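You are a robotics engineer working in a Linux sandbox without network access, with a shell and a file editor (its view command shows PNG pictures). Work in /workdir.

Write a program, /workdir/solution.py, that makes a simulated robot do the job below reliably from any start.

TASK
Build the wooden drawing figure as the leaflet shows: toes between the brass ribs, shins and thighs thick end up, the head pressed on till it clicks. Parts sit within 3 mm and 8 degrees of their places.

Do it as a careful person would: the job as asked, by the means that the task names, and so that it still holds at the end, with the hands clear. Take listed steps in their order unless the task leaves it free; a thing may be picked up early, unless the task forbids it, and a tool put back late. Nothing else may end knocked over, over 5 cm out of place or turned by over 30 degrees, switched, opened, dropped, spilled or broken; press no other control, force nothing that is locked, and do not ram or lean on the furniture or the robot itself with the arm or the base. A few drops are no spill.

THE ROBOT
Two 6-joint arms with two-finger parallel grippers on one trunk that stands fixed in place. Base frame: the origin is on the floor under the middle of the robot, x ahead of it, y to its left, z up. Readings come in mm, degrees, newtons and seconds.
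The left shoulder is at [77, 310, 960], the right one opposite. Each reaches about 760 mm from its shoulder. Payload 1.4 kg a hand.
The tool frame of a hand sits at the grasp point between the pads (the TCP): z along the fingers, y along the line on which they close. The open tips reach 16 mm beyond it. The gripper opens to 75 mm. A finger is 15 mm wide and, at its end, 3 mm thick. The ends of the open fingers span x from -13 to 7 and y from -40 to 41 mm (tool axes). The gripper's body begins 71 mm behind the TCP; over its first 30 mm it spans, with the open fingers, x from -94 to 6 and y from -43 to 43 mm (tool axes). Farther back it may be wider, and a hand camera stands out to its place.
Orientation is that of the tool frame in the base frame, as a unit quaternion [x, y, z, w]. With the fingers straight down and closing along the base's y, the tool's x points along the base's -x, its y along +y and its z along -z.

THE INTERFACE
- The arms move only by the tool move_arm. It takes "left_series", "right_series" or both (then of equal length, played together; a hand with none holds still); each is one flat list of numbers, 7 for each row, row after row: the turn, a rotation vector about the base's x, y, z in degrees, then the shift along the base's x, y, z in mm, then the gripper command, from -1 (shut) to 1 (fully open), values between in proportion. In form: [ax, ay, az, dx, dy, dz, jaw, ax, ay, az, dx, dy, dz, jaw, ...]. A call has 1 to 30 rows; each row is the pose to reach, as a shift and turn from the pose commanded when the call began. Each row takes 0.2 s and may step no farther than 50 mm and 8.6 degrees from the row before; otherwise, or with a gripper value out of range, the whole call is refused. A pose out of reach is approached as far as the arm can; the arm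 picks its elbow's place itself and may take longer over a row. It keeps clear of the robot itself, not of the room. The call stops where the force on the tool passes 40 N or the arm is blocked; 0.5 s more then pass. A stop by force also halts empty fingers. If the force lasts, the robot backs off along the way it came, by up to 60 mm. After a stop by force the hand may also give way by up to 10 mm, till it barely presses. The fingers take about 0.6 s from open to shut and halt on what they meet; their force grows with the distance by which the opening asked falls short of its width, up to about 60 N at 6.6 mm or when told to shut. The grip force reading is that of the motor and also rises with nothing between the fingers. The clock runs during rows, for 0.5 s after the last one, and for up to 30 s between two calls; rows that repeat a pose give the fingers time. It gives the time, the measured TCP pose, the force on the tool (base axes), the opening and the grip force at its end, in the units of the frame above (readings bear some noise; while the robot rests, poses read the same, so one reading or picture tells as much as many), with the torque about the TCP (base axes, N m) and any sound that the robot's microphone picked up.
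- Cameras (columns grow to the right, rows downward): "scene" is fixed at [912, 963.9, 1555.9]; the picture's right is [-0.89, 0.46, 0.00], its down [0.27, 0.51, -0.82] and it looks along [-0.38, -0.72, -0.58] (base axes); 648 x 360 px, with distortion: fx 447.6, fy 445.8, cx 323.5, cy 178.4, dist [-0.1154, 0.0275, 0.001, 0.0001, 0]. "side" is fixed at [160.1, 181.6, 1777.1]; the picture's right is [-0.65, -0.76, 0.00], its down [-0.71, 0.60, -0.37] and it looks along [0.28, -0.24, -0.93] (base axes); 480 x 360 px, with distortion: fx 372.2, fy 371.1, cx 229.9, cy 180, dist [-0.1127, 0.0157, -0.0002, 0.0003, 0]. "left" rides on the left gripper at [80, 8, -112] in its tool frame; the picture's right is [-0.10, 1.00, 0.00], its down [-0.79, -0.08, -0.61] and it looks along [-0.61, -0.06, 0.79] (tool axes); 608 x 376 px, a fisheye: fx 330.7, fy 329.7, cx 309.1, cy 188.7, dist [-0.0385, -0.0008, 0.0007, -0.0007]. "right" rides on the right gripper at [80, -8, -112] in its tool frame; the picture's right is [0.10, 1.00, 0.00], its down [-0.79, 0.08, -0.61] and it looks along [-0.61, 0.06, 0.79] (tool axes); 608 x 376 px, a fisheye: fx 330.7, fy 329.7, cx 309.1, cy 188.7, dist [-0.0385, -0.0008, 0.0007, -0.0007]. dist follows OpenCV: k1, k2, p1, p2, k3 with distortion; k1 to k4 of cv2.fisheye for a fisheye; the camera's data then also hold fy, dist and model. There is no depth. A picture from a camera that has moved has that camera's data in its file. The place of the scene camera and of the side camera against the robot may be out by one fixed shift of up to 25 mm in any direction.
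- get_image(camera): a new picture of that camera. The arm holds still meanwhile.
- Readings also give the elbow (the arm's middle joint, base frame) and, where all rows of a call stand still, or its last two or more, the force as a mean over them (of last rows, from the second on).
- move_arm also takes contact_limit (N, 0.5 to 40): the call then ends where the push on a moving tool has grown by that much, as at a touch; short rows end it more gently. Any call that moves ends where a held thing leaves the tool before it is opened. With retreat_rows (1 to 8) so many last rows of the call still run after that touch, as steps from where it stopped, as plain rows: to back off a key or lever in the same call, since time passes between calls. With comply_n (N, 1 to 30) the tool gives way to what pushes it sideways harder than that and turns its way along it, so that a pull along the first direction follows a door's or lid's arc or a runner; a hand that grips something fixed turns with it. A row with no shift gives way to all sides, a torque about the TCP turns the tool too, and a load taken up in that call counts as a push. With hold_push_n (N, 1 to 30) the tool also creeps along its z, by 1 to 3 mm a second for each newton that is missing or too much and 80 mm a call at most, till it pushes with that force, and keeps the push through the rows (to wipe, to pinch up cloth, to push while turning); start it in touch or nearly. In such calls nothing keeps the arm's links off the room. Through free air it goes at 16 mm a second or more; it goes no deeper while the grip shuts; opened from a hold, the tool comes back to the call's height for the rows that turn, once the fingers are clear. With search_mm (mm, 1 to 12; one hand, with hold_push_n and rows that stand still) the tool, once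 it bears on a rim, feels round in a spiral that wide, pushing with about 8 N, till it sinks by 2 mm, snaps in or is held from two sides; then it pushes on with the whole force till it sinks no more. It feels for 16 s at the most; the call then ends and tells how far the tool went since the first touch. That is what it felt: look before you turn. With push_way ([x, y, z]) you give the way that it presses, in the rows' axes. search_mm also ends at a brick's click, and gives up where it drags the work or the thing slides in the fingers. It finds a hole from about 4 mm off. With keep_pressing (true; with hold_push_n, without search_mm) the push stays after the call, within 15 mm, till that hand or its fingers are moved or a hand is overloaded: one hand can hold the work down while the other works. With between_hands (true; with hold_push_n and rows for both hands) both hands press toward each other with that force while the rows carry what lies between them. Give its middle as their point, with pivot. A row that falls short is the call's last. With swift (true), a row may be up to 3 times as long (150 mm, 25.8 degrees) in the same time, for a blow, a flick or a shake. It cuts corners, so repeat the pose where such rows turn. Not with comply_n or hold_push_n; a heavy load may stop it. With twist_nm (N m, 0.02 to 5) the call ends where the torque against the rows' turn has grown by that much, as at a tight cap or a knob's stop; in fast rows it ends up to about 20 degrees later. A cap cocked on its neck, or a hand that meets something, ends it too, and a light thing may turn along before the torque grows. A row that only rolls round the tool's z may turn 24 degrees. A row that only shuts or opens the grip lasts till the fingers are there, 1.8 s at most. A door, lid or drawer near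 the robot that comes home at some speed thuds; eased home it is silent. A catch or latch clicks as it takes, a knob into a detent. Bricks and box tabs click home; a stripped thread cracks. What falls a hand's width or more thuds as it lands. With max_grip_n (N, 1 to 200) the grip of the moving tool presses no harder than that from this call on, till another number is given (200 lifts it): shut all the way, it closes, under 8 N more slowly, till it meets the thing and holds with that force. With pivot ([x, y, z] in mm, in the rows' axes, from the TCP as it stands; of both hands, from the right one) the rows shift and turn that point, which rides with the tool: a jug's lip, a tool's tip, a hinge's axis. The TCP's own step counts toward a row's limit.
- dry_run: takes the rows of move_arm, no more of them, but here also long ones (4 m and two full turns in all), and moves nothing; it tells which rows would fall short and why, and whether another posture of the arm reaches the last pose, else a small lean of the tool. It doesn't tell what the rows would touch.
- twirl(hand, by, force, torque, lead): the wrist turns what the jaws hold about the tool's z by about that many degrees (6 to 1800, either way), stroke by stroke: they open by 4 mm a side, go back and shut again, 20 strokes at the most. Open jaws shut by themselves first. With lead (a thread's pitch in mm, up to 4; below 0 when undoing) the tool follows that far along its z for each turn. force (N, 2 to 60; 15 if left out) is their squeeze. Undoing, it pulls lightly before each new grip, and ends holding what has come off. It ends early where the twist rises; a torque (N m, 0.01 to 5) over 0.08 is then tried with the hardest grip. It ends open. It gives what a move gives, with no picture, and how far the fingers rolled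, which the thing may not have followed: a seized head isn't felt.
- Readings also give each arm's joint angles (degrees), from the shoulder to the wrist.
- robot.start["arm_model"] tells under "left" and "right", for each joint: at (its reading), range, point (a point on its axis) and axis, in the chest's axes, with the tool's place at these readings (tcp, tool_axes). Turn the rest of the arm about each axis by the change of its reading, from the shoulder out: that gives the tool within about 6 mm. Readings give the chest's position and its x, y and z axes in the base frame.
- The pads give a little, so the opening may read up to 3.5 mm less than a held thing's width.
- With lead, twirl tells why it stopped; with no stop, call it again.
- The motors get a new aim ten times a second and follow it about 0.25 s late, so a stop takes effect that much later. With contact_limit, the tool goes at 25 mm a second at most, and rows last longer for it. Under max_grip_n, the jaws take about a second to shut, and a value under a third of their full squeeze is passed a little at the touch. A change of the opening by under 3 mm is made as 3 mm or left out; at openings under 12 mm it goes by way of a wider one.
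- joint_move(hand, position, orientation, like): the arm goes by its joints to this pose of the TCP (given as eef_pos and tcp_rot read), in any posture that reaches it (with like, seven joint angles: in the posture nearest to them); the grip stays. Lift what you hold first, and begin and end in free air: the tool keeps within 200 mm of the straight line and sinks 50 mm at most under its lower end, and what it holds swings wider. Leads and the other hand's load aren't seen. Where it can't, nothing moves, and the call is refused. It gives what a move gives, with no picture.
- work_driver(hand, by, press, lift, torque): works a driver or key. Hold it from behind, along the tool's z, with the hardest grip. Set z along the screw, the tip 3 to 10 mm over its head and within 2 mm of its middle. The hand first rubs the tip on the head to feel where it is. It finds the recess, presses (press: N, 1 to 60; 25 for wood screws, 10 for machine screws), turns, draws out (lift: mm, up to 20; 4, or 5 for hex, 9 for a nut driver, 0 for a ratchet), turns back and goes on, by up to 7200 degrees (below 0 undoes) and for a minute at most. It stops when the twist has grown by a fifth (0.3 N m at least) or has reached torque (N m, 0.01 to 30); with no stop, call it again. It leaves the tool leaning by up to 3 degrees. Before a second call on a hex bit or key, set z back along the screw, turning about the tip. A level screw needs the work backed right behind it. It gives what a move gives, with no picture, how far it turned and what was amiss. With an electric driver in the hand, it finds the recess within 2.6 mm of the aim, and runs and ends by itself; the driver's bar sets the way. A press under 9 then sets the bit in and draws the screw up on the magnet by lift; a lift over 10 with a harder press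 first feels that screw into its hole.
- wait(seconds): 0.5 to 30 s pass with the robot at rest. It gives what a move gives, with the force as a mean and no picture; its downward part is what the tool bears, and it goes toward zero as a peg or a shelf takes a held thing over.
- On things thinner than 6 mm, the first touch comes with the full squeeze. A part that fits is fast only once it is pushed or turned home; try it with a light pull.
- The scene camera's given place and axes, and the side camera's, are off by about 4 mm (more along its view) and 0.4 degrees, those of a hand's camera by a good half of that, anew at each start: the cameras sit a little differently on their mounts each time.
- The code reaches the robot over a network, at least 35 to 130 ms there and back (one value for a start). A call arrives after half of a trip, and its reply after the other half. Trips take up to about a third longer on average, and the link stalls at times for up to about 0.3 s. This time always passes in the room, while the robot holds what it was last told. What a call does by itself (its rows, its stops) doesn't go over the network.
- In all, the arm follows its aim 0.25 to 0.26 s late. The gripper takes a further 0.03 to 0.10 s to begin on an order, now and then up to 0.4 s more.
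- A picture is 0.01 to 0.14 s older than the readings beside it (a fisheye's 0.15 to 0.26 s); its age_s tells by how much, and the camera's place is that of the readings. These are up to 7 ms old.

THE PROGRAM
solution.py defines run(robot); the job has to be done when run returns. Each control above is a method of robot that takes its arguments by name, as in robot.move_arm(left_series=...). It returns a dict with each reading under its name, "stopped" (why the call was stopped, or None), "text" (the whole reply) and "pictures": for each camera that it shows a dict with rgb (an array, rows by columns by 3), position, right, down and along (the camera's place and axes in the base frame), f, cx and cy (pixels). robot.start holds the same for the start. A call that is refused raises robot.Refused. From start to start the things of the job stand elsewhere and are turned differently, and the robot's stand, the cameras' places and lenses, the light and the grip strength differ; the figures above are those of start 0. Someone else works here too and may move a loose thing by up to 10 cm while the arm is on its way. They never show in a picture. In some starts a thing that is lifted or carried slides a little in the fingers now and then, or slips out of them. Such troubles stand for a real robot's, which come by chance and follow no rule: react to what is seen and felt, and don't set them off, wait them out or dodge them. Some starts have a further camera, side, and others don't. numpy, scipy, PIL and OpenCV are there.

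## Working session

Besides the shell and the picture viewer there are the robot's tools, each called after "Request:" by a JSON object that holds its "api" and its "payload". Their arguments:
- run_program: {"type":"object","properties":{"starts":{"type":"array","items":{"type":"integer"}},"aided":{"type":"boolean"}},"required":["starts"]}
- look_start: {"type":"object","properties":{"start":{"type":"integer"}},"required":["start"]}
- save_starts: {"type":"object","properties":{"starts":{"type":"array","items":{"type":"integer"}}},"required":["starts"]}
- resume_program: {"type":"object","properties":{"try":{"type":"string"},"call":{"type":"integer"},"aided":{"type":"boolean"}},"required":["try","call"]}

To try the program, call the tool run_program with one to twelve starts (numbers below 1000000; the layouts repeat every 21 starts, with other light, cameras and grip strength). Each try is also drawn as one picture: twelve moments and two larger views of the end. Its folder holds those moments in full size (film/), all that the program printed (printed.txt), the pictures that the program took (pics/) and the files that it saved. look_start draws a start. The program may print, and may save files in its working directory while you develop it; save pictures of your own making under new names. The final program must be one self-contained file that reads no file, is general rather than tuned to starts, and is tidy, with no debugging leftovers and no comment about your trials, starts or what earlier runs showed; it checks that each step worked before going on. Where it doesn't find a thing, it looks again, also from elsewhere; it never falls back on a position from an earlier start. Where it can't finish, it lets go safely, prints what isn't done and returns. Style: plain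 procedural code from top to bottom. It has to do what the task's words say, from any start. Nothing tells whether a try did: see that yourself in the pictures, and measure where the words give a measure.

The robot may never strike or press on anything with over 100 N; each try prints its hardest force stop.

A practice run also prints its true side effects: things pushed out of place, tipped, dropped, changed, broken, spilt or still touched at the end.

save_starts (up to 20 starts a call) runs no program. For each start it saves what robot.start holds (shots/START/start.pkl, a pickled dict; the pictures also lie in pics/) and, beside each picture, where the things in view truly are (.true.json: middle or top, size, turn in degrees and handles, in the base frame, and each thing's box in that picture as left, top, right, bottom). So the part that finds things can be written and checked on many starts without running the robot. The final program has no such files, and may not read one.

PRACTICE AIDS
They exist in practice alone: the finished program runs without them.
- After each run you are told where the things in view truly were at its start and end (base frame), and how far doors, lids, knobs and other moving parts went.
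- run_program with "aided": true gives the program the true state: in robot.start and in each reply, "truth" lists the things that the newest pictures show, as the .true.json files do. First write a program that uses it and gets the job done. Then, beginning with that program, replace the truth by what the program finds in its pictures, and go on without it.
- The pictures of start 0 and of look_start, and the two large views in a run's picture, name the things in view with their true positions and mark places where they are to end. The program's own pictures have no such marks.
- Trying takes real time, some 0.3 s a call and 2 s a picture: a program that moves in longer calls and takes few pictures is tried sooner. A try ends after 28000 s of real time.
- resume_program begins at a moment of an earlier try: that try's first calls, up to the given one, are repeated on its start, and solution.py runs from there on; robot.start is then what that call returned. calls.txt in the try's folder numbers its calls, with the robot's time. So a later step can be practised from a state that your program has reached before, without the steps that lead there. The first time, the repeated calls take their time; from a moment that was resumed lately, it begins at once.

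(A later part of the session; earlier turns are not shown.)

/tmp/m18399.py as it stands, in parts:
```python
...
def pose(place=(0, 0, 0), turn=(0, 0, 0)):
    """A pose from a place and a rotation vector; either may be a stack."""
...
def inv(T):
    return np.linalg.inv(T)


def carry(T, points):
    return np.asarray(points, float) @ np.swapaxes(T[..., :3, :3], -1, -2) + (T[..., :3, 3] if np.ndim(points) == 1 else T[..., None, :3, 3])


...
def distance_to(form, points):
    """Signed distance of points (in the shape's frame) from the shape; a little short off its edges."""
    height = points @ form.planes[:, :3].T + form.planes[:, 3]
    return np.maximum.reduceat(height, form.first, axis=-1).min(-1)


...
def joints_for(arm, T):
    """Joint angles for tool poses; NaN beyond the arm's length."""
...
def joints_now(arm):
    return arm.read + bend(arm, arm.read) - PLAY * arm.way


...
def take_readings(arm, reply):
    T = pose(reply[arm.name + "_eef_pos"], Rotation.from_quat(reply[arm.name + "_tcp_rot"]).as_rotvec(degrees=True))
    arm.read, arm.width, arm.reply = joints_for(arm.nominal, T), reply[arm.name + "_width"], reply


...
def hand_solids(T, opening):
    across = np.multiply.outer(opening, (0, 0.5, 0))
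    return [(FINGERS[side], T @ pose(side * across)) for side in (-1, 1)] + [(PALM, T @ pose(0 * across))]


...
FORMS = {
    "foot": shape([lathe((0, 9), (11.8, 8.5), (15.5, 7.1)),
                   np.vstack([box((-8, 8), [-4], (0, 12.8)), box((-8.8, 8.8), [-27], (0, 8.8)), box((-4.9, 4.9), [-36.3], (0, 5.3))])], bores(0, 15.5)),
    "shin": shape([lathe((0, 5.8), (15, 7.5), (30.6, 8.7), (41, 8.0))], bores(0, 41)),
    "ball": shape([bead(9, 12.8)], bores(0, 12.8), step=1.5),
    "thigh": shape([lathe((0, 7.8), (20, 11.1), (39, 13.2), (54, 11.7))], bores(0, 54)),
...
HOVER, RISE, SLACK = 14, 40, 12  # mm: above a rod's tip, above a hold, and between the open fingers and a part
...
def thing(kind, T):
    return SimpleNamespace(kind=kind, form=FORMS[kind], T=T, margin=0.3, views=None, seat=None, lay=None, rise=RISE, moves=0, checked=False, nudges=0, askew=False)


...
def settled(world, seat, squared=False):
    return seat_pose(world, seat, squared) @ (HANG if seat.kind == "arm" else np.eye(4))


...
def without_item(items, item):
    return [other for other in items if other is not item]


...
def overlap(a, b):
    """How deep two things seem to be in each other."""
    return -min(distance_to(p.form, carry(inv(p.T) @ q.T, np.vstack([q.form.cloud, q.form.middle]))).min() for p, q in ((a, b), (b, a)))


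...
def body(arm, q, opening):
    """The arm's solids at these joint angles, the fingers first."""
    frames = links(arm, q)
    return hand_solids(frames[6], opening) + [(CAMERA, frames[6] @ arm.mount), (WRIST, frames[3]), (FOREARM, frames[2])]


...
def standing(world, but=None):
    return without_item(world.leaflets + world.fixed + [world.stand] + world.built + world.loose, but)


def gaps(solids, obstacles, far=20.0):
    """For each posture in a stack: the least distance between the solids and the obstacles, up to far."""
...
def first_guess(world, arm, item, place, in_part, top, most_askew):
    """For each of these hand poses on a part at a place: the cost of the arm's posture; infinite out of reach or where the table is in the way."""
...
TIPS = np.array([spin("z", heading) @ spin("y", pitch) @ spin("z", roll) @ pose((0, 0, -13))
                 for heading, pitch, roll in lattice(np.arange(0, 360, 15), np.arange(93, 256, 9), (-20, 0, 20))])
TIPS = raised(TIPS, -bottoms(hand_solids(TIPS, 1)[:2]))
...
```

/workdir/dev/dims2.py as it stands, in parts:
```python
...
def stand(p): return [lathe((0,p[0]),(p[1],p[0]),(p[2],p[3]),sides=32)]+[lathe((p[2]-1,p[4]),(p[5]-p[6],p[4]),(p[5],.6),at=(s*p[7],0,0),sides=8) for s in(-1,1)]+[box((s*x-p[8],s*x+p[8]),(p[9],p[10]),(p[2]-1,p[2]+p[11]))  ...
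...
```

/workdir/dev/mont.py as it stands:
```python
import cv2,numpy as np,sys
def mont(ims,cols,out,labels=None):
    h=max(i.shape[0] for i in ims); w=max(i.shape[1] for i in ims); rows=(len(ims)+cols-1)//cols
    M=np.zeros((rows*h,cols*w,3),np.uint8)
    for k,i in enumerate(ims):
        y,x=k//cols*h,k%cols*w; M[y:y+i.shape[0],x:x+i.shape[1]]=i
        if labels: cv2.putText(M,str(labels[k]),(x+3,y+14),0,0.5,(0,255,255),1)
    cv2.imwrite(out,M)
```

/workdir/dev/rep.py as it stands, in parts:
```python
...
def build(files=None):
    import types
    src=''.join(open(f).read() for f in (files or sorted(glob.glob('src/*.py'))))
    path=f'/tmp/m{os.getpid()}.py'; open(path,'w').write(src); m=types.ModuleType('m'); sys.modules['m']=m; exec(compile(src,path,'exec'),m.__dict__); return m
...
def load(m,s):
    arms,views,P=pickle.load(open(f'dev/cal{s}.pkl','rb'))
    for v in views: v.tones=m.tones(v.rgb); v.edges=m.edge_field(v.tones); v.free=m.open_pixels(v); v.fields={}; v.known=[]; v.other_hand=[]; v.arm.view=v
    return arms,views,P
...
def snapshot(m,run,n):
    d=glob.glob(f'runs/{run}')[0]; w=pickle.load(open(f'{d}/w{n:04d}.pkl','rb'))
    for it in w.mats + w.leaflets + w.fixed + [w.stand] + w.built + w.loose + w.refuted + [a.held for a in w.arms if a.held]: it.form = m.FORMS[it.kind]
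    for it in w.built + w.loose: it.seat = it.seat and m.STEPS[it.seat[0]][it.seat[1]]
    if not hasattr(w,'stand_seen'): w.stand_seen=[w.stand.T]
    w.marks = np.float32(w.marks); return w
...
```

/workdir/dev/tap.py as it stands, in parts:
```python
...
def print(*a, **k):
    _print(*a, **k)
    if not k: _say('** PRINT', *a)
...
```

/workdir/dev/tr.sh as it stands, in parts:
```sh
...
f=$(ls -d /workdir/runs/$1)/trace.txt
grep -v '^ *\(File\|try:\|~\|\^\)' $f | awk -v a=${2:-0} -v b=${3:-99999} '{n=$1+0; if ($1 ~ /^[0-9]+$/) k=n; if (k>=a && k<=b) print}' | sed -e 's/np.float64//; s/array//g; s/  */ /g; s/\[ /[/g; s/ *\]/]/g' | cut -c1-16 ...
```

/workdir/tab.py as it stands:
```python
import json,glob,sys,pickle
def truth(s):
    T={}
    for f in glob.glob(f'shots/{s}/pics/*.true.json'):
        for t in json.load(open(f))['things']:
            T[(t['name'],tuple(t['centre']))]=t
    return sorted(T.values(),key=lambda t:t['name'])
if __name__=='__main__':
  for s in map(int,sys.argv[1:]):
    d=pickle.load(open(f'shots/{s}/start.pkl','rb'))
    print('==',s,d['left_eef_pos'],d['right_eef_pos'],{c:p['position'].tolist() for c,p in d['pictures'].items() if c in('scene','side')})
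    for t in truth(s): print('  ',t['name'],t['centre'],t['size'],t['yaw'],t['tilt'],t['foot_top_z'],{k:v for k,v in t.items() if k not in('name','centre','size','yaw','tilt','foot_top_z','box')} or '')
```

```bash
cd /workdir && cat > dev/nv.py <<'E'
import sys; sys.path[:0]=['dev']
from rep import *
m=build(); globals().update({k:v for k,v in vars(m).items() if not k.startswith('__')})
w=snapshot(m,'042_start67',230)
item=[i for i in w.loose if i.seat][0]; w.loose=m.without_item(w.loose,item); w.built.append(item)
print(inv(w.stand.T)@item.T, inv(w.stand.T)@w.built[0].T, overlap(item,w.built[0]))
for spot in [(0,-26,5.2),(0,-15,8),(0,-11,11)]:
  for arm in w.arms:
    goal,shifts=thing('foot',settled(w,item.seat,True)),np.arange(45,0,-0.5)
    out = goal.T[:3, 0] * np.sign((carry(item.T, spot) - carry(goal.T, spot)) @ goal.T[:3, 0])
    costs = first_guess(w, arm, item, goal.T, pose(spot) @ TIPS[:, None], RISE, 1)[:, 0]; rows=[]
    for k in np.argsort(costs)[:np.isfinite(costs).sum()]:
        hands = pose(np.outer(shifts, out)) @ goal.T @ pose(spot) @ TIPS[k]
        touch, start = [(gaps(hand_solids(hands, 1), [part], 5.0) < gap).argmax() for part, gap in ((goal, 0), (item, 3.5))]
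        at=distance_to(goal.form, carry(inv(goal.T) @ hands[touch], (0, 0, 12)))
        S=hand_solids(hands[[start,touch]],1); S2=body(arm,joints_for(arm,hands[[start,touch]]),1)
        rows.append(np.r_[shifts[start],shifts[touch],at,gaps(S2,[w.built[0]]),gaps(S2,[w.stand]),(inv(goal.T)@hands[start])[:3,2],(inv(goal.T)@hands[start])[:3,1]])
    rows=np.array(rows); print(spot,arm.name,len(rows)); rows=rows[rows[:,2]<7.5]; print(rows[np.argsort(-rows[:,3:7].min(1))[:4]])
E
python3 dev/nv.py
```

```text
[[  0.78  -0.62  -0.04 -17.82]
 [  0.62   0.78   0.1   -1.17]
 [ -0.04  -0.1    0.99  18.89]
 [  0.     0.     0.     1.  ]] [[ 1.    0.01 -0.   18.  ]
 [-0.01  1.   -0.    0.  ]
 [ 0.    0.    1.   17.5 ]
 [ 0.    0.    0.    1.  ]] -0.521342294585633
(0, -26, 5.2) left 276
[[34.5  10.    3.88 20.   20.   20.   20.   -0.67  0.39 -0.63 -0.66 -0.71  0.27]
 [34.5  10.5   3.45 20.    3.71 20.    1.97 -0.75  0.43 -0.5  -0.5  -0.87  0.  ]
 [37.5  13.    4.66 20.    1.23 20.    3.11 -0.43  0.25 -0.87  0.5   0.87  0.  ]
 [37.5  11.    2.77 20.    0.58 20.    2.57 -0.55  0.31 -0.78  0.5   0.87  0.  ]]
(0, -26, 5.2) right 487
[[36.   14.5   5.59 -1.99  6.34  4.35  3.12  0.13  0.48 -0.87  0.83 -0.53 -0.17]
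 [34.5  13.    4.21 -2.09  8.85  4.13  3.12  0.    0.5  -0.87  0.94 -0.3  -0.17]
 [33.5  12.    3.22 -2.11 11.55  3.97  3.12  0.    0.5  -0.87  1.   -0.    0.  ]
 [33.5  11.5   2.59 -2.18 12.32  4.21  3.13  0.13  0.48 -0.87  0.98  0.04  0.17]]
(0, -15, 8) left 238
[[33.5  11.    3.15 20.    0.63 20.    3.48 -0.55  0.31 -0.78  0.5   0.87  0.  ]
 [34.   11.5   3.54 20.    2.22 20.   -0.89 -0.43  0.25 -0.87  0.5   0.87  0.  ]
 [30.   10.    4.81 -1.71  8.68  0.07  4.5  -0.2   0.75 -0.63 -0.85 -0.45 -0.27]
 [35.5  13.5   4.89 -1.72  8.2   1.14  3.1   0.2   0.75 -0.63 -0.85  0.45  0.27]]
(0, -15, 8) right 478
[[40.5  15.5   6.92 -1.47  5.15 -0.9   1.26  0.18  0.31 -0.93  0.65 -0.75 -0.12]
 [39.5  14.    5.51 -1.53  6.64  4.5   1.04  0.09  0.35 -0.93  0.83 -0.55 -0.12]
 [36.5  13.    4.6  -1.63  9.24  5.05  1.17  0.    0.36 -0.93  0.94 -0.32 -0.12]
 [35.   12.    3.6  -1.69 10.3   2.31 -0.54  0.    0.36 -0.93  1.   -0.    0.  ]]
(0, -11, 11) left 222
[[29.    7.    5.1  20.    5.7  20.    2.62 -0.43  0.25 -0.87  0.5   0.87  0.  ]
 [29.5   7.5   5.33 20.    3.33 20.    2.59 -0.55  0.31 -0.78  0.5   0.87  0.  ]
 [29.5   7.5   4.99  0.7   8.02  0.66  1.76 -0.18  0.31 -0.93  0.65  0.75  0.12]
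 [30.5   4.5   5.39  0.46  7.41  5.96  2.14 -0.35  0.35 -0.87  0.46  0.87  0.17]]
(0, -11, 11) right 471
[[32.   11.    6.63  0.42 10.9   1.59  1.77  0.    0.78 -0.63 -1.    0.    0.  ]
 [40.    1.    4.86  0.19 14.22  5.23  3.55  0.31  0.55 -0.78  0.68 -0.7  -0.22]
 [34.   10.    5.81  0.13 11.19  3.77  6.17  0.16  0.61 -0.78  0.98  0.01  0.22]
 [33.    7.5   5.81  0.12 14.42  3.78  5.   -0.16  0.61 -0.78  0.98 -0.01 -0.22]]
```

```bash
cd /workdir && python3 - <<'E'
import glob,re,numpy as np
R=[]
for f in sorted(glob.glob('/workdir/runs/03[0-9]*/trace.txt')+glob.glob('/workdir/runs/04*/trace.txt')):
    L=open(f).read().split('\n')
    for i,l in enumerate(L):
        if ' thread foot' in l:
            k=i+1; last=None; off=None; G=[]
            while k<len(L) and 'seated foot' not in L[k] and '== ' not in L[k]:
                if 'in hand' in L[k]: off=L[k].split('off')[1]; G=[]
                if 'glide' in L[k]: G.append([float(x) for x in re.findall(r'-?\d+\.?\d*',L[k].split('to z')[1])])
                k+=1
            if k<len(L) and 'seated foot' in L[k] and len(G)>1:
                tw=float(L[k].split('twist')[1].split()[0]); h=L[k].split(' h ')[1].split()[0]
                R.append((abs(tw),f.split('/')[3],l.split('foot')[1],'rel z %.0f miss %s'%(G[-2][0],G[-2][1:]),off,tw,h))
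R.sort(reverse=True); print(len(R),np.percentile([r[0] for r in R],[50,75,90]))
for r in R[:22]: print(*r[1:])
print(sum('stop 0' in r[2] for r in R), sum(float(r[3].split()[2])>840 for r in R))
E
```

```text
Traceback (most recent call last):
  File "<stdin>", line 13, in <module>
IndexError: list index out of range
```

```bash
cd /workdir && python3 - <<'E'
import glob,re,numpy as np
R=[]
for f in sorted(glob.glob('/workdir/runs/03[0-9]*/trace.txt')+glob.glob('/workdir/runs/04*/trace.txt')):
    L=open(f).read().split('\n')
    for i,l in enumerate(L):
        if ' thread foot' in l:
            k=i+1; last=None; off=None; G=[]
            while k<len(L) and 'seated foot h' not in L[k] and '== ' not in L[k]:
                if 'in hand' in L[k]: off=L[k].split('off')[1]; G=[]
                if 'glide' in L[k]: G.append([float(x) for x in re.findall(r'-?\d+\.?\d*',L[k].split('to z')[1])])
                k+=1
            if k<len(L) and 'seated foot h' in L[k] and len(G)>1:
                tw=float(L[k].split('twist')[1].split()[0]); h=L[k].split(' h ')[1].split()[0]
                R.append((abs(tw),f.split('/')[3],l.split('foot')[1],'rel z %.0f miss %s'%(G[-2][0],G[-2][1:]),off,tw,h,G[-2][0],G[-2][3]))
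R.sort(reverse=True); print(len(R),np.percentile([r[0] for r in R],[50,75,90]))
for r in R[:24]: print(*r[1:-2])
A=np.array([(r[0],r[-2],r[-1]) for r in R])
for lo,hi in((0,775),(775,800),(800,850),(850,950)):
    for bound in (0,1):
        s=A[(A[:,1]>=lo)&(A[:,1]<hi)&((A[:,2]>4)==bound)]; print(lo,hi,bound,len(s),len(s) and np.percentile(s[:,0],[50,75,100]))
E
```

```text
58 [1.55 2.5  5.13]
042_start67  right pitch -30 stop 12 rel z 897 miss [1.5, -1.0, 8.7]  [ 1.1  0.9 -9.4] [ 4.8 -2.8  2.4] 39.0 1.4
036_start13  left pitch 54 stop 36 rel z 793 miss [0.1, 0.2, -0.2]  [ 1.6  1.2 -6.6] [-1.1 -0.2 -0. ] -17.3 1.8
036_start12  left pitch 54 stop 84 rel z 864 miss [0.5, -1.0, 5.2]  [ -1.  -2. -10.] [-3.9  2.2  3.7] -9.1 1.7
036_start13  left pitch 36 stop 96 rel z 859 miss [0.4, 0.1, 0.4]  [ 1.7  1.1 -7.4] [0.6 0.7 0. ] 5.6 2.0
042_start59  left pitch 54 stop 88 rel z 845 miss [0.8, -0.1, 0.9]  [  0.7  -0.5 -12.8] [-0.1  0.5  2.3] -5.5 1.3
041_start44  right pitch 48 stop 92 rel z 856 miss [0.2, -1.3, 1.4]  [ 0.9 -2.5 -6. ] [-0.9 -3.1  1.8] 5.2 0.6
036_start8  right pitch -30 stop 8 rel z 776 miss [-0.6, -0.1, 0.3]  [ -0.3   0.  -11.5] [-0.9  0.5  0.3] 5.1 1.8
041_start46  right pitch 12 stop 108 rel z 874 miss [0.2, -0.6, 2.8]  [ -0.6  -0.6 -11.2] [-1.4 -0.4 -0.2] 4.4 0.5
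038_start14  right pitch 36 stop 96 rel z 854 miss [-0.1, -0.4, 1.5]  [  0.8  -0.  -10.7] [-0.6 -0.2 -1.5] -4.2 0.6
036_start8  right pitch -30 stop 8 rel z 775 miss [-1.2, -0.0, -0.9]  [-1.2  0.3 -5.9] [-0.  -2.4 -0.6] 3.6 1.7
040_start16  right pitch 36 stop 96 rel z 854 miss [-0.1, -1.6, -2.5]  [ 0.9 -2.6 -5.6] [ 1.  -1.2 -2.2] -3.3 0.9
036_start12  left pitch 48 stop 92 rel z 846 miss [0.2, 0.3, 0.2]  [ 0.2  0.8 -7.3] [-1.9  1.3  3.5] -3.3 2.0
036_start15  right pitch -36 stop 8 rel z 765 miss [-0.2, -0.4, 1.6]  [  0.1   0.4 -11.5] [-0.1 -3.5  1.2] -3.2 2.2
038_start19  left pitch -12 stop 112 rel z 869 miss [0.2, -0.3, 1.4]  [ -0.6   0.6 -11.8] [0.6 1.3 0.3] -2.7 0.8
037_start10  left pitch 48 stop 92 rel z 847 miss [-0.3, -0.4, 0.4]  [  0.3   0.6 -12.1] [-1.1  0.2 -0.1] -2.5 1.6
036_start2  right pitch -30 stop 12 rel z 773 miss [0.3, -0.8, -0.5]  [  0.2  -1.4 -10.8] [-0.1  0.4 -0.5] -2.5 1.5
041_start48  right pitch 48 stop 84 rel z 844 miss [-0.0, -0.1, 0.6]  [ -1.4  -0.6 -10.2] [ 0.9 -0.1  0.6] -2.4 -0.3
040_start16  right pitch -30 stop 8 rel z 884 miss [-1.2, -0.4, 9.7]  [-1.1  0.1 -6.1] [0.1 4.  1.3] -2.3 0.8
042_start57  right pitch -36 stop 16 rel z 774 miss [-0.3, -0.5, -1.3]  [-0.  -0.1 -9.7] [ 0.1 -0.6  0.2] -2.2 0.7
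038_start18  left pitch 48 stop 92 rel z 847 miss [0.7, 0.2, -0.0]  [  0.3  -0.6 -10.7] [-1.1  0.4  1. ] -2.1 0.3
037_start9  left pitch 30 stop 80 rel z 837 miss [1.4, 0.3, -0.7]  [-0.  -0.4 -8.7] [-0.6 -0.5  0.7] 2.0 0.6
040_start19  left pitch -12 stop 112 rel z 870 miss [0.3, 0.2, 1.0]  [ -0.5   0.5 -10.5] [1.  1.8 0.9] 1.9 0.7
040_start1  left pitch 48 stop 56 rel z 807 miss [-3.1, -1.4, 0.1]  [-2.6 -1.5 -7.2] [-0.3 -1.2 -1.6] 1.9 0.7
037_start0  left pitch 48 stop 84 rel z 839 miss [0.3, -0.1, 1.3]  [ 0.7 -0.6 -9.4] [-0.9 -2.5  1.7] -1.9 0.7
0 775 0 9 [0.9 2.2 3.2]
0 775 1 0 0
775 800 0 10 [ 1.5  3.1 17.3]
775 800 1 2 [0.5 0.5 0.5]
800 850 0 20 [1.45  2.025 5.5  ]
800 850 1 0 0
850 950 0 13 [1.9 4.2 5.6]
850 950 1 4 [ 5.7   16.575 39.   ]
```

```bash
cd /workdir && cat > dev/bi.py <<'E'
import sys,re; sys.path[:0]=['dev']
from rep import *
m=build(); tot=0
for f in sorted(glob.glob('runs/03[678]*/trace.txt')+glob.glob('runs/04*/trace.txt')):
    run=f.split('/')[1]; L=open(f).read().split('\n'); log=None
    for i,l in enumerate(L):
        if ' thread ' in l:
            k=i+1; G=[]; IH=[]; tot+=1
            while k<len(L) and 'fit_figure' not in L[k][:0] and 'find_seated' not in L[k] and '== ' not in L[k] and 'PRINT' not in L[k]:
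                if 'in hand' in L[k]: G=[]; IH.append(L[k].split(']')[1]); off=L[k].split('off')[1]; nh=int(L[k][:4])
                if 'glide' in L[k]: G.append([int(L[k][:4])]+[float(x) for x in re.findall(r'-?\d+\.?\d*',L[k].split('to z')[1])])
                k+=1
            if len(G)>1 and G[-2][4]>5 and 'find_seated' in L[k]:
                log=log or pickle.load(open(f'runs/{run}/log.pkl','rb'))
                hs=glob.glob(f'runs/{run}/h{nh:04d}*.pkl')
                if not hs: continue
                w=pickle.load(open(hs[0],'rb'))[0]
                for it in w.mats + w.leaflets + w.fixed + [w.stand] + w.built + w.loose: it.form = m.FORMS[it.kind]
                arm=w.arms['right' in l]; m.take_readings(arm,log[G[-2][0]-1][2]); S=m.body(arm,m.joints_now(arm)[None],arm.width)
                g=sorted((round(m.gaps([s],[o])[0],1),n,o.kind) for s,n in zip(S,['f1','f2','palm','cam','wrist','fore']) for o in m.standing(w))[:1]
                print(run,l[13:],'z',G[-2][1],'miss',G[-2][2:],g,'turns',*IH,'off',off)
print(tot)
E
python3 dev/bi.py | sed 's/np.float64//'
```

```text
036_start12 foot left pitch 54 stop 84 z 863.9 miss [0.5, -1.0, 5.2] [((4.9), 'f1', 'stand')] turns  [ 1.   2.3 -1.4  [-0.4  1.2 -5.7 off  [ -1.  -2. -10.] [-3.9  2.2  3.7]
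036_start12 chest right pitch 54 stop 0 z 955.6 miss [1.2, 2.7, 6.2] [((11.0), 'f1', 'pelvis')] turns  [-0.3 -0.  -0.1  [ 0.   0.7 -0.4  [ 0.6 -0.5  0.3  [-0.5 -0.2  0.  off  [ 0.3  0.1 -9.6] [0.3 0.2 0.6]
036_start13 chest right pitch 66 stop 0 z 1019.6 miss [1.6, -0.1, 6.9] [((20.0), 'cam', 'arm')] turns  [ 0.5 -0.2 -0.6  [ 0.3 -0.4 -0.4 off  [  0.7  -0.1 -14.8] [-0.3 -0.1 -0.4]
036_start15 ball left pitch 54 stop 0 z 842.3 miss [-0.1, -0.9, 6.0] [((3.6), 'f1', 'stand')] turns  [ 2.2 -2.3  1.6  [-3.3 -4.2  3.6 off  [ 1.  -0.4 -9.9] [-3.7 -5.5 -0. ]
036_start2 ball left pitch 48 stop 0 z 848.7 miss [0.7, -1.2, 9.1] [((2.7), 'f2', 'stand')] turns  [-2.2 -2.7 -1.5  [-2.2  9.9 -0.1 off  [  0.7   1.3 -13.1] [6.7 7.5 0. ]
037_start0 shin left pitch 60 stop 0 z 872.9 miss [3.8, -4.2, 24.4] [((6.2), 'f2', 'stand')] turns  [1.3 2.9 0.2  [ 3.3 -1.4  1.4  [ 1.7 -3.  -4.1 off  [  0.2  -2.  -11. ] [-5.   1.6 -0. ]
037_start10 shin right pitch 60 stop 0 z 875.4 miss [1.2, 0.0, 8.3] [((5.6), 'f1', 'stand')] turns  [-1.1  5.1 -0.7  [2.  0.1 1.5 off  [ 2.7 -0.1 -9.3] [ 0.5 -0.  -0. ]
037_start5 ball left pitch 48 stop 0 z 880.0 miss [-0.2, -0.4, 5.1] [((5.6), 'f2', 'stand')] turns  [-0.9 -1.5 -3.7  [-1.6  7.6  0.8 off  [-0.6  0.7 -8.6] [6.2 4.5 0. ]
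037_start7 waist right pitch 48 stop 8 z 959.5 miss [7.1, 2.4, 16.7] [((7.0), 'f2', 'pelvis')] turns  [-3.9  5.1 -6.7  [-3.6  0.2  2.5 off  [ -0.3   0.3 -12. ] [ 3.5  2.4 -0. ]
038_start18 thigh left pitch 60 stop 0 z 877.4 miss [-0.3, -3.7, 20.9] [((9.1), 'f1', 'stand')] turns  [-6.   2.6 -2.1  [-0.7  0.5  2.7 off  [  0.5  -0.  -11.3] [ 1.1 -2.6  0. ]
038_start19 waist right pitch 48 stop 8 z 930.0 miss [1.9, 2.7, 8.3] [((4.3), 'f2', 'pelvis')] turns  [0.7 0.5 1.1  [ 1.9  7.6 -0.1 off  [ -2.2   0.5 -12.4] [-5.6  5.7 -0. ]
040_start11 shin left pitch 60 stop 0 z 873.8 miss [0.5, -1.5, 14.3] [((6.2), 'f2', 'stand')] turns  [-3.7  3.   0.9  [-0.   0.3  0.6 off  [ 0.4  1.1 -9. ] [ 0.2 -0.8  0. ]
040_start16 foot right pitch -30 stop 8 z 883.8 miss [-1.2, -0.4, 9.7] [((4.2), 'f2', 'stand')] turns  [3.6 0.8 1.   [3.9 0.1 0.6 off  [-1.1  0.1 -6.1] [0.1 4.  1.3]
040_start16 thigh left pitch 60 stop 0 z 875.9 miss [0.6, 0.5, 14.9] [((8.1), 'f1', 'stand')] turns  [ 2.6  1.2 -4.   [-0.5 -1.1  4.2 off  [  0.2   1.  -11.2] [ 3.9 -1.1 -0. ]
041_start45 ball right pitch 48 stop 0 z 878.2 miss [-1.4, 0.2, 6.6] [((5.5), 'f2', 'stand')] turns  [-3.   6.  -2.1  [-0.2  0.2 -1.3 off  [ -0.9  -0.7 -10.9] [-0.3 -0.7  0. ]
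041_start50 shin left pitch 60 stop 0 z 878.3 miss [0.2, -0.2, 12.8] [((5.7), 'f2', 'stand')] turns  [ 1.1 -3.9 -3.7  [2.6 3.9 0.6 off  [-0.5  0.6 -8.8] [ 4.1  0.7 -0. ]
041_start50 ball left pitch 48 stop 40 z 852.8 miss [0.6, 0.4, 5.5] [((3.8), 'f2', 'stand')] turns  [ 1.4 -4.6 -0.6  [-0.9 -0.5 -1.5 off  [ 0.8  1.5 -5.5] [-0.3 -0.7  0. ]
042_start54 shin left pitch 60 stop 0 z 847.6 miss [0.9, 0.9, 5.5] [((5.0), 'f2', 'stand')] turns  [ 3.4  1.5 -1.9  [-1.   1.   0.4 off  [-0.3  0.5 -9.8] [ 0.7  0.9 -0. ]
042_start55 foot left pitch 54 stop 36 z 798.3 miss [2.0, -0.8, 12.5] [((1.1), 'f1', 'stand')] turns  [-1.1 -4.2  0.3  [-0.   0.1  1.  off  [ 0.5 -0.6 -8.3] [ 0.6 -0.2 -0.5]
042_start57 thigh left pitch 60 stop 0 z 876.5 miss [1.2, -0.4, 6.3] [((9.9), 'f1', 'stand')] turns  [1.1 0.5 1.   [-1.3  0.1 -2.8 off  [-0.1  0.5 -8.5] [-1.1  0.9  0. ]
042_start57 ball left pitch 48 stop 4 z 883.3 miss [-1.6, -2.6, 15.5] [((5.7), 'f2', 'stand')] turns  [-0.9 -1.8 -1.4  [4.8 3.9 5.8 off  [-0.8 -1.2 -9.5] [ 4.1  1.2 -0. ]
042_start67 foot right pitch -30 stop 12 z 896.6 miss [1.5, -1.0, 8.7] [((4.8), 'f1', 'stand')] turns  [ 5.6 -1.1  0.6  [6.1 0.4 0.9 off  [ 1.1  0.9 -9.4] [ 4.8 -2.8  2.4]
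440
```

```bash
cd /workdir && wc -l src/*.py && diff -rq src /tmp/src_v10; cat src/i_work.py
```

```text
   251 src/a_geom.py
   163 src/b_arm.py
   168 src/c_survey.py
   118 src/d_parts.py
   153 src/e_fit.py
   203 src/f_find.py
   310 src/g_plan.py
   191 src/h_look.py
   402 src/i_work.py
  1959 total


# ---------------------------------------------------------------- taking, setting down, threading and pressing

SQUEEZE = 45


def draw_off(arm, item):
    """Sets a gripped part straight on its pin or rod and draws it off in short pulls. The soft arm yields aslant, so each pull aims that way
    to give an upright force. Where the part binds, it is let down again."""
    hand, height, binds = hand_pose(arm), 0, 0
    lever = levers(links(arm, joints_now(arm)), item.T[:3, 3])[:, :3]
    slant = lever.T * (GIVE + FLEX) @ lever @ UP
    while height < item.rise - HOVER:
        aim = pose(4 * slant / slant[2]) @ raised(straightened(item, hand), height)
        lag = -glide(arm, aim, raised(aim, 6), pace=3, free=False)[2]
        height, binds = height + 10 - lag, binds + max(lag - 4.5, 0)
        if binds > 7:
            glide(arm, hand, pace=3, free=False)
            raise Mishap(f"the {item.kind} binds in this grip")


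def reach_for(world, plan):
    """Puts the open jaws round a part, aiming by a last picture on the way. Gives the hand's pose."""
    arm, item, hand, way = plan.arm, plan.item, plan.start, way_off(plan.item.kind, plan.grip, plan.start)
    distance = item.rise if way is UP else RISE
    park(world, other_arm(world, arm))
    ready_jaws(world, arm, plan.grip.width + SLACK)
    go(world, arm, joints_for(arm, pose(distance * way) @ hand))
    view, before, earlier, item.views = photograph(arm), middle(item), item.views, None
    seen = fit([[item]], [aligned(view, [item], standing(world), 6)] + earlier, standing(world), doubt=(1, 1, 1, 0.1, 0.1, 2), drift=1)[0]
    require(agreement([item], [seen], standing(world)) > 0.3, f"the {item.kind} has moved")
    item.T = pose(carry(view.hand @ inv(seen.hand), middle(item)) - middle(item)) @ item.T
    hand, arm.gripped = pose(middle(item) - before) @ hand, plan.grip.width
    note_way_out(arm, hand, distance, way)
    close_in(arm, pose(5 * way) @ hand, 1.5, way)
    require(norm(glide(arm, hand, pace=3)) < 6, f"the hand met something beside the {item.kind}")
    return hand


def take(world, plan):
    arm, item, hand = plan.arm, plan.item, reach_for(world, plan)
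    set_jaws(arm, 0, max_grip_n=SQUEEZE)
    item.in_hand = item.as_taken = pose((0, -(inv(hand_pose(arm)) @ hand)[1, 3], 0)) @ inv(hand_pose(arm)) @ item.T
    require(max(plan.grip.width - 5, 1.5) < arm.width < plan.grip.width + 2, f"the {item.kind} isn't gripped as planned")
    if on_pin(item):
        draw_off(arm, item)
    note_way_out(arm, hand, item.rise)
    arm.held, arm.gripped, item.grip, item.lay, item.troubles, item.rise, item.seat = item, arm.width, plan.grip, item.T, 0, RISE, None
    world.loose, world.vacated = without_item(world.loose, item), world.vacated + [middle(item)]
    withdraw(arm)


def has_slipped(arm):
    return arm.width < 0.35 * arm.gripped


def let_go(plan, slack=SLACK):
    arm, way = plan.arm, way_off(plan.item.kind, plan.grip, plan.end)
    require(not has_slipped(arm), f"the {plan.item.kind} has slipped out", Lost)
    set_jaws(arm, plan.grip.width + slack)
    arm.held, plan.item.lay = None, None
    if way is not UP:
        note_way_out(arm, hand_pose(arm), RISE, way)


def set_down(world, plan):
    arm, item, hand = plan.arm, plan.item, plan.end
    go(world, arm, joints_for(arm, raised(hand, RISE)))
    note_way_out(arm, hand, RISE)
    glide(arm, raised(hand, 10))
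    glide(arm, raised(hand, -1), pace=3)
    let_go(plan)
    item.T, item.moves = hand @ item.in_hand, item.moves + 1
    world.loose.append(item)
    withdraw(arm)


def sight_in(world, plan):
    """Measures the held part and what it goes on with both cameras. Gives the hand's pose at the seat, and the part's way from there."""
    arm, item, seat, helper, own = plan.arm, plan.item, plan.seat, other_arm(world, plan.arm), photograph(plan.arm)
    require(not has_slipped(arm), f"the {item.kind} has slipped out", Lost)
    item.T = own.hand @ item.in_hand
    views = look_twice(world, helper, item, [own], carry(seat_pose(world, seat), lattice((-3, 3), (-3, 3), seat.lift - np.array([-1, 5, 10]))))
    park(world, helper)
    fit_hold(world, item, seat, views)
    goal = nearest_fit(item, seat_pose(world, seat))
    return goal @ inv(item.in_hand), (item.T - goal)[:3, 3]


def as_planned(plan, hand):
    in_reach = freedom(plan.arm, joints_for(plan.arm, raised(hand, (plan.stop, plan.seat.lift + HOVER)))).min() > -2
    return in_reach and norm((hand - plan.end)[:3, 3]) < 10 and norm(turn_of(hand @ inv(plan.end))) < 10


def onto_tip(world, arm, hand):
    """Lowers the held part past the hand's pose at the tip; where it is blocked, tries again a little to the side."""
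    for aim in (hand, pose(np.r_[world.dice.normal(0, 0.6, 2), 0]) @ hand):
        close_in(arm, raised(aim, 2.5), 1)
        glide(arm, raised(aim, -4), pace=3)
        if glide(arm, raised(aim, -10), pace=3)[2] < 6.5:
            return
        glide(arm, raised(hand_pose(arm), 8))
    glide(arm, raised(hand, HOVER))


def thread(world, plan):
    """Puts the held part on its rod or pin. Tells whether it did; it doesn't where the part lies in the hand otherwise than planned."""
    arm, item, lift, hand = plan.arm, plan.item, plan.seat.lift, plan.end
    go(world, arm, joints_for(arm, raised(hand, lift + HOVER)))
    note_way_out(arm, hand, lift + HOVER)
    for attempt in range(5):
        hand, off = sight_in(world, plan)
        if off[2] < lift - 4 and norm(off[:2]) < 4:
            break
        require(attempt < 4, f"the {item.kind} doesn't go on")
        withdraw(arm)
        if not as_planned(plan, hand):
            return False
        note_way_out(arm, hand, lift + HOVER)
        onto_tip(world, arm, raised(hand, lift))
    hand = seat_pose(world, plan.seat, True) @ inv(seat_pose(world, plan.seat)) @ hand
    for height in np.arange(plan.stop + 0.5, off[2], 30)[::-1]:
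        if glide(arm, raised(hand, height))[2] > 5:
            break
    let_go(plan)
    return True


def press_on(world, plan):
    """Presses the held head onto the neck till it is heard to click. Tells whether it did, as thread does."""
    arm = plan.arm
    for force in (20, 26, 30):
        go(world, arm, joints_for(arm, raised(plan.end, HOVER)))
        note_way_out(arm, plan.end, RISE)
        for attempt in range(4):
            hand, off = sight_in(world, plan)
            if not as_planned(plan, hand):
                return False
            if attempt and norm(off[:2]) < 0.7 + 0.4 * attempt:
                break
            close_in(arm, raised(hand, 4), 0.7)
        glide(arm, raised(hand, -1), pace=3)
        rest, neck = arm.aim, seat_pose(world, plan.seat)[:3, 3]
        pressing = bear_down(arm, rest, neck, np.r_[np.linspace(0, force, 12), force, force])
        clicked = any(word in arm.reply.get("heard", "") for word in ("snap", "click"))
        if pressing:
            bear_down(arm, rest, neck, np.r_[np.linspace(force, 0, 8), 0, 0])
        if clicked:
            let_go(plan, 30)
            return True
    raise Mishap("the head doesn't click")


def count_as_built(world, item, seat):
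    if item.kind == "head":
        doubt_all(world, "arm")
    item.T, item.seat, item.checked, item.nudges = settled(world, seat), seat, False, 0
    world.built.append(item)


# ---------------------------------------------------------------- checking and straightening

LEEWAY = {"foot": (4.5, 3.2), "pelvis": (7, 4), "chest": (3, 8), "arm": (7, 8)}  # degrees of twist and of tilt


def doubt_all(world, kind):
    for item in world.built:
        item.checked &= item.kind != kind


def crookedness(world, item):
    """How far a seated part is turned from its place, as a share of its leeway."""
    goal = settled(world, item.seat)
    return np.divide((abs(turn_of(item.T @ inv(goal))[2]), angle(item.T[:3, 2], goal[:3, 2])), LEEWAY.get(item.kind, np.inf)).max()


def nudge(world, plan):
    """Pushes a part straight. Pushed at an arm, it is the chest that turns."""
    arm, item, base = plan.arm, plan.item, base_of(world, plan.item.seat)
    item.nudges += 1
    doubt_all(world, item.kind)
    hand = reach_for(world, plan)
    glide(arm, plan.end @ inv(plan.start) @ hand, pace=1.5, free=False)
    glide(arm, hand, pace=3, free=False)
    if item.kind == "arm":
        base.T = base.T @ spin("z", -twist(world, base))
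    withdraw(arm)


def find_seated(world, item):
    """Finds a part that should be in its seat, with two more views where the first two leave a doubt. Gives how high it sits, if it is there."""
    arm, seat, views = nearest_arm(world, item), item.seat, []
    twists = [0] if item.kind in ROUND else np.arange(-180, 180, 10) if item.kind == "foot" else np.arange(-12, 13, 4)
    park(world, other_arm(world, arm))
    ready_jaws(world, arm, 75)
    for heights in ([0], np.arange(0, seat.lift + 1, 3)):
        item.T = settled(world, seat)
        base, views = fit_figure(world, seat, look_twice(world, arm, item, views), 0.7)
        goal = settled(world, seat)
        item.T = search(item.kind, raised(goal, heights)[:, None] @ spin("z", twists), without(views, standing(world, item)), 1, 4)
        item.views = fit([[item]], views, standing(world), doubt=(2, 2, 2, 5, 5, 8), drift=0.3)[-2:]
        height = (item.T - goal)[2, 3] * (item.kind != "head") if agreement([item], item.views, standing(world)) > 0.3 else np.inf
        if height < 4 and max(crookedness(world, other) for other in [item] + [base] * (item.kind == "arm")) < 1:
            break
    return height


def check_seat(world, item):
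    """Makes sure that a part has sunk into its seat and sits straight. One that is askew is nudged; if that is no use, it counts as loose again."""
    height = find_seated(world, item)
    crooked = crookedness(world, base_of(world, item.seat) if item.kind == "arm" else item)
    if height < 4 and crooked > 1 and item.kind in NUDGES and item.nudges < 4 and (plan := plan_nudge(world, item)):
        nudge(world, plan)
    elif height < 4 and crookedness(world, item) < 1.3:
        item.T = item.T if item.kind in BASES else settled(world, item.seat)
        item.views, item.checked, item.askew, world.setbacks = None, True, crooked > 1.5, 0
    else:
        world.built = without_item(world.built, item)
        require(height < np.inf, f"the {item.kind} isn't in its seat", Lost)
        item.rise = max(item.seat.lift + HOVER - height, RISE)
        world.loose.append(item)
        raise Mishap(f"the {item.kind} doesn't sit right")


# ---------------------------------------------------------------- deciding what to do next

def best_plan(world, item, seats, detours):
    """The cheapest plan to one of the seats, counting what the other seat will cost the part's twin."""
    twins, choices = [other for other in without_item(world.loose, item) if other.kind == item.kind not in ROUND], []
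    for seat in seats:
        if plan := plan_move(world, item, seat, detours):
            rest = [plan_move(world, twin, other, 0) for twin in twins for other in without_item(seats, seat)]
            choices.append((plan.cost + sum(then.cost if then else 20 for then in rest), plan))
    return min(choices, key=lambda choice: choice[0])[1] if choices else None


def examined(world, item):
    if not item.views:
        examine(world, item)
    return item


def plan_for_held(world, item, seats):
    """The held part goes on to its seat if it can and hasn't failed to twice; else it goes back on the table."""
    onward = seats if item.kind == seats[0].kind else []
    plan = item.troubles < 2 and (best_plan(world, item, onward, 0) or best_plan(world, item, onward, 1)) or plan_move(world, item, None, 0)
    if not plan:
        item.in_hand, item.troubles = inv(item.grip.T), -1
    return plan


def plan_ahead(world):
    """A move that an upper part needs before the figure grows too tall to reach past."""
    for step in STEPS[6:8] + STEPS[9:]:
        later = foreseen(world, step)
        for item in [item for item in world.loose if item.kind == step[0].kind and item.moves < 3]:
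            if not plan_move(later, examined(world, item), step[0], 0):
                if plan := plan_move(world, item, step[0], 1, later) or plan_move(world, item, step[0], 2, later):
                    return plan
    return None


def plan_for_loose(world, seats):
    """The plan for the part that gets to one of these seats with the fewest stops, else for a neighbour that is in its way."""
    items = sorted((item for item in world.loose if item.kind == seats[0].kind), key=lambda item: item.seat is None)
    require(items, f"no {seats[0].kind} is to be seen", Lost)
    items = items[:1] if items[0].seat else items
    for detours in range(3):
        for item in items:
            if plan := best_plan(world, examined(world, item), seats, detours):
                return plan
    for item in [item for item in items if not plan_move(world, item, None, 0)]:
        for other in sorted(without_item(world.loose, item), key=lambda other: norm(middle(other) - middle(item)))[:4]:
            if plan_move(changed(world, loose=without_item(world.loose, other)), item, None, 0):
                if plan := plan_move(world, examined(world, other), None, 0):
                    return plan
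    return None


def advance(world, seats):
    """Brings a part to one of these seats, or at least nearer to that."""
    if in_hands(world):
        plan = plan_for_held(world, in_hands(world)[0], seats)
    else:
        plan = seats[0].kind == "pelvis" and plan_ahead(world) or plan_for_loose(world, seats)
    require(plan, f"no grip gets a {seats[0].kind} to its place")
    if not plan.arm.held:
        take(world, plan)
    if not plan.seat:
        set_down(world, plan)
    elif (thread if plan.seat.lift else press_on)(world, plan):
        count_as_built(world, plan.item, plan.seat)
        withdraw(plan.arm)


# ---------------------------------------------------------------- the job

def first_look(arms):
    """Surveys the table, learns from the pictures how the arms truly move, and takes stock."""
    views = survey(arms)
    require(calibrate(arms, views) < 2, "the pictures of the table don't agree")
    world = SimpleNamespace(arms=arms, mats=level(arms, views), stand=thing("stand", np.eye(4)), stand_seen=[], fixed=[], built=[], loose=[], vacated=[],
                            refuted=[], setbacks=0, lost=False, dice=np.random.default_rng(0))
    world.table = world.mats[0].T[2, 3]
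    world.leaflets = find_leaflets(world, views)
    require(min(agreement([item], views, []) for item in world.mats + world.leaflets) > 0.2, "the mats and the leaflets aren't found")
    take_stock(world, views)
    return world


def look_again(world):
    """Looks the whole table over from new places, keeping off all places to which the figure may have been moved."""
    top, views = max(carry(item.T, item.form.corners)[:, 2].max() for item in [world.stand] + world.built), []
    wary = changed(world, fixed=world.fixed + as_things([(shape([lathe((world.table, 125), (top, 125))], step=12), pose((*world.stand.T[:2, 3], 0)))]))
    for arm in world.arms:
        if not arm.held:
            set_jaws(arm, 75)
        for q in for_side(arm, SURVEY):
            q = q + world.dice.normal(0, (4, 3, 3, 4, 4, 6), (12, 6))
            q = q[freedom(arm, q) > 1]
            way = next((way for goal in q[travel_room(wary, arm, q) > 12][:2] if (way := route(wary, arm, goal)) is not None), None)
            if way is not None:
                require(follow(arm, way), f"the {arm.name} arm was stopped")
                views.append(photograph(arm))
        park(wary, arm)
    take_stock(world, views)


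def recover(world):
    """After a setback: takes the hands clear, and looks for what is lost. A hand that holds a part stays over the table."""
    fallen = []
    for arm in world.arms:
        take_readings(arm, arm.robot.wait(seconds=0.5))
        if arm.held and has_slipped(arm):
            arm.held.T, arm.held.lay, world.lost = hand_pose(arm) @ arm.held.in_hand, None, True
            fallen, arm.held = [arm.held], None
        if arm.held:
            arm.held.troubles += 1
        withdraw(arm)
    for arm in world.arms:
        if not arm.held:
            park(world, arm)
    for item in fallen:
        for seat in open_seats(world):
            if seat.kind == item.kind != "head" and norm((seat_pose(world, seat) - item.T)[:2, 3]) < 6:
                count_as_built(world, item, seat)
                world.lost = False
    if world.lost:
        look_again(world)
        world.lost = False


def build(world):
    """Works through the leaflet's steps, checking each before the next."""
    for _ in range(80):
        if unchecked := [item for item in world.built if not item.checked]:
            check_seat(world, unchecked[-1])
        elif seats := open_seats(world):
            advance(world, seats)
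        else:
            return
    raise Mishap("the work gets no further")


def clear_hands(world):
    for arm in world.arms:
        if arm.held and not has_slipped(arm) and (plan := plan_move(world, arm.held, None, 0)):
            set_down(world, plan)
    for arm in world.arms:
        park(world, arm)


def run(robot):
    arms, troubles = [new_arm(robot, name) for name in ("left", "right")], (Mishap, robot.Refused, ValueError)
    for _ in range(3):
        try:
            world = first_look(arms)
            break
        except troubles as trouble:
            print("Setback:", trouble)
    else:
        print("Not done: nothing is built, as the things on the table aren't found.")
        return
    for _ in range(25):
        try:
            if world.setbacks:
                recover(world)
            build(world)
            break
        except troubles as trouble:
            print("Setback:", trouble)
            world.setbacks += 1
            world.lost |= isinstance(trouble, Lost) or world.setbacks % 3 == 0 and not in_hands(world)
            if world.setbacks > 8:
                break
    try:
        clear_hands(world)
    except troubles as trouble:
        print("The hands aren't clear:", trouble)
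    missing = [seat.kind for step in STEPS for seat in step if not any(item.seat is seat and item.checked and not item.askew for item in world.built)]
    print("Not done: " + ", ".join(missing) + " not in place." if missing else "The figure is built.")
```

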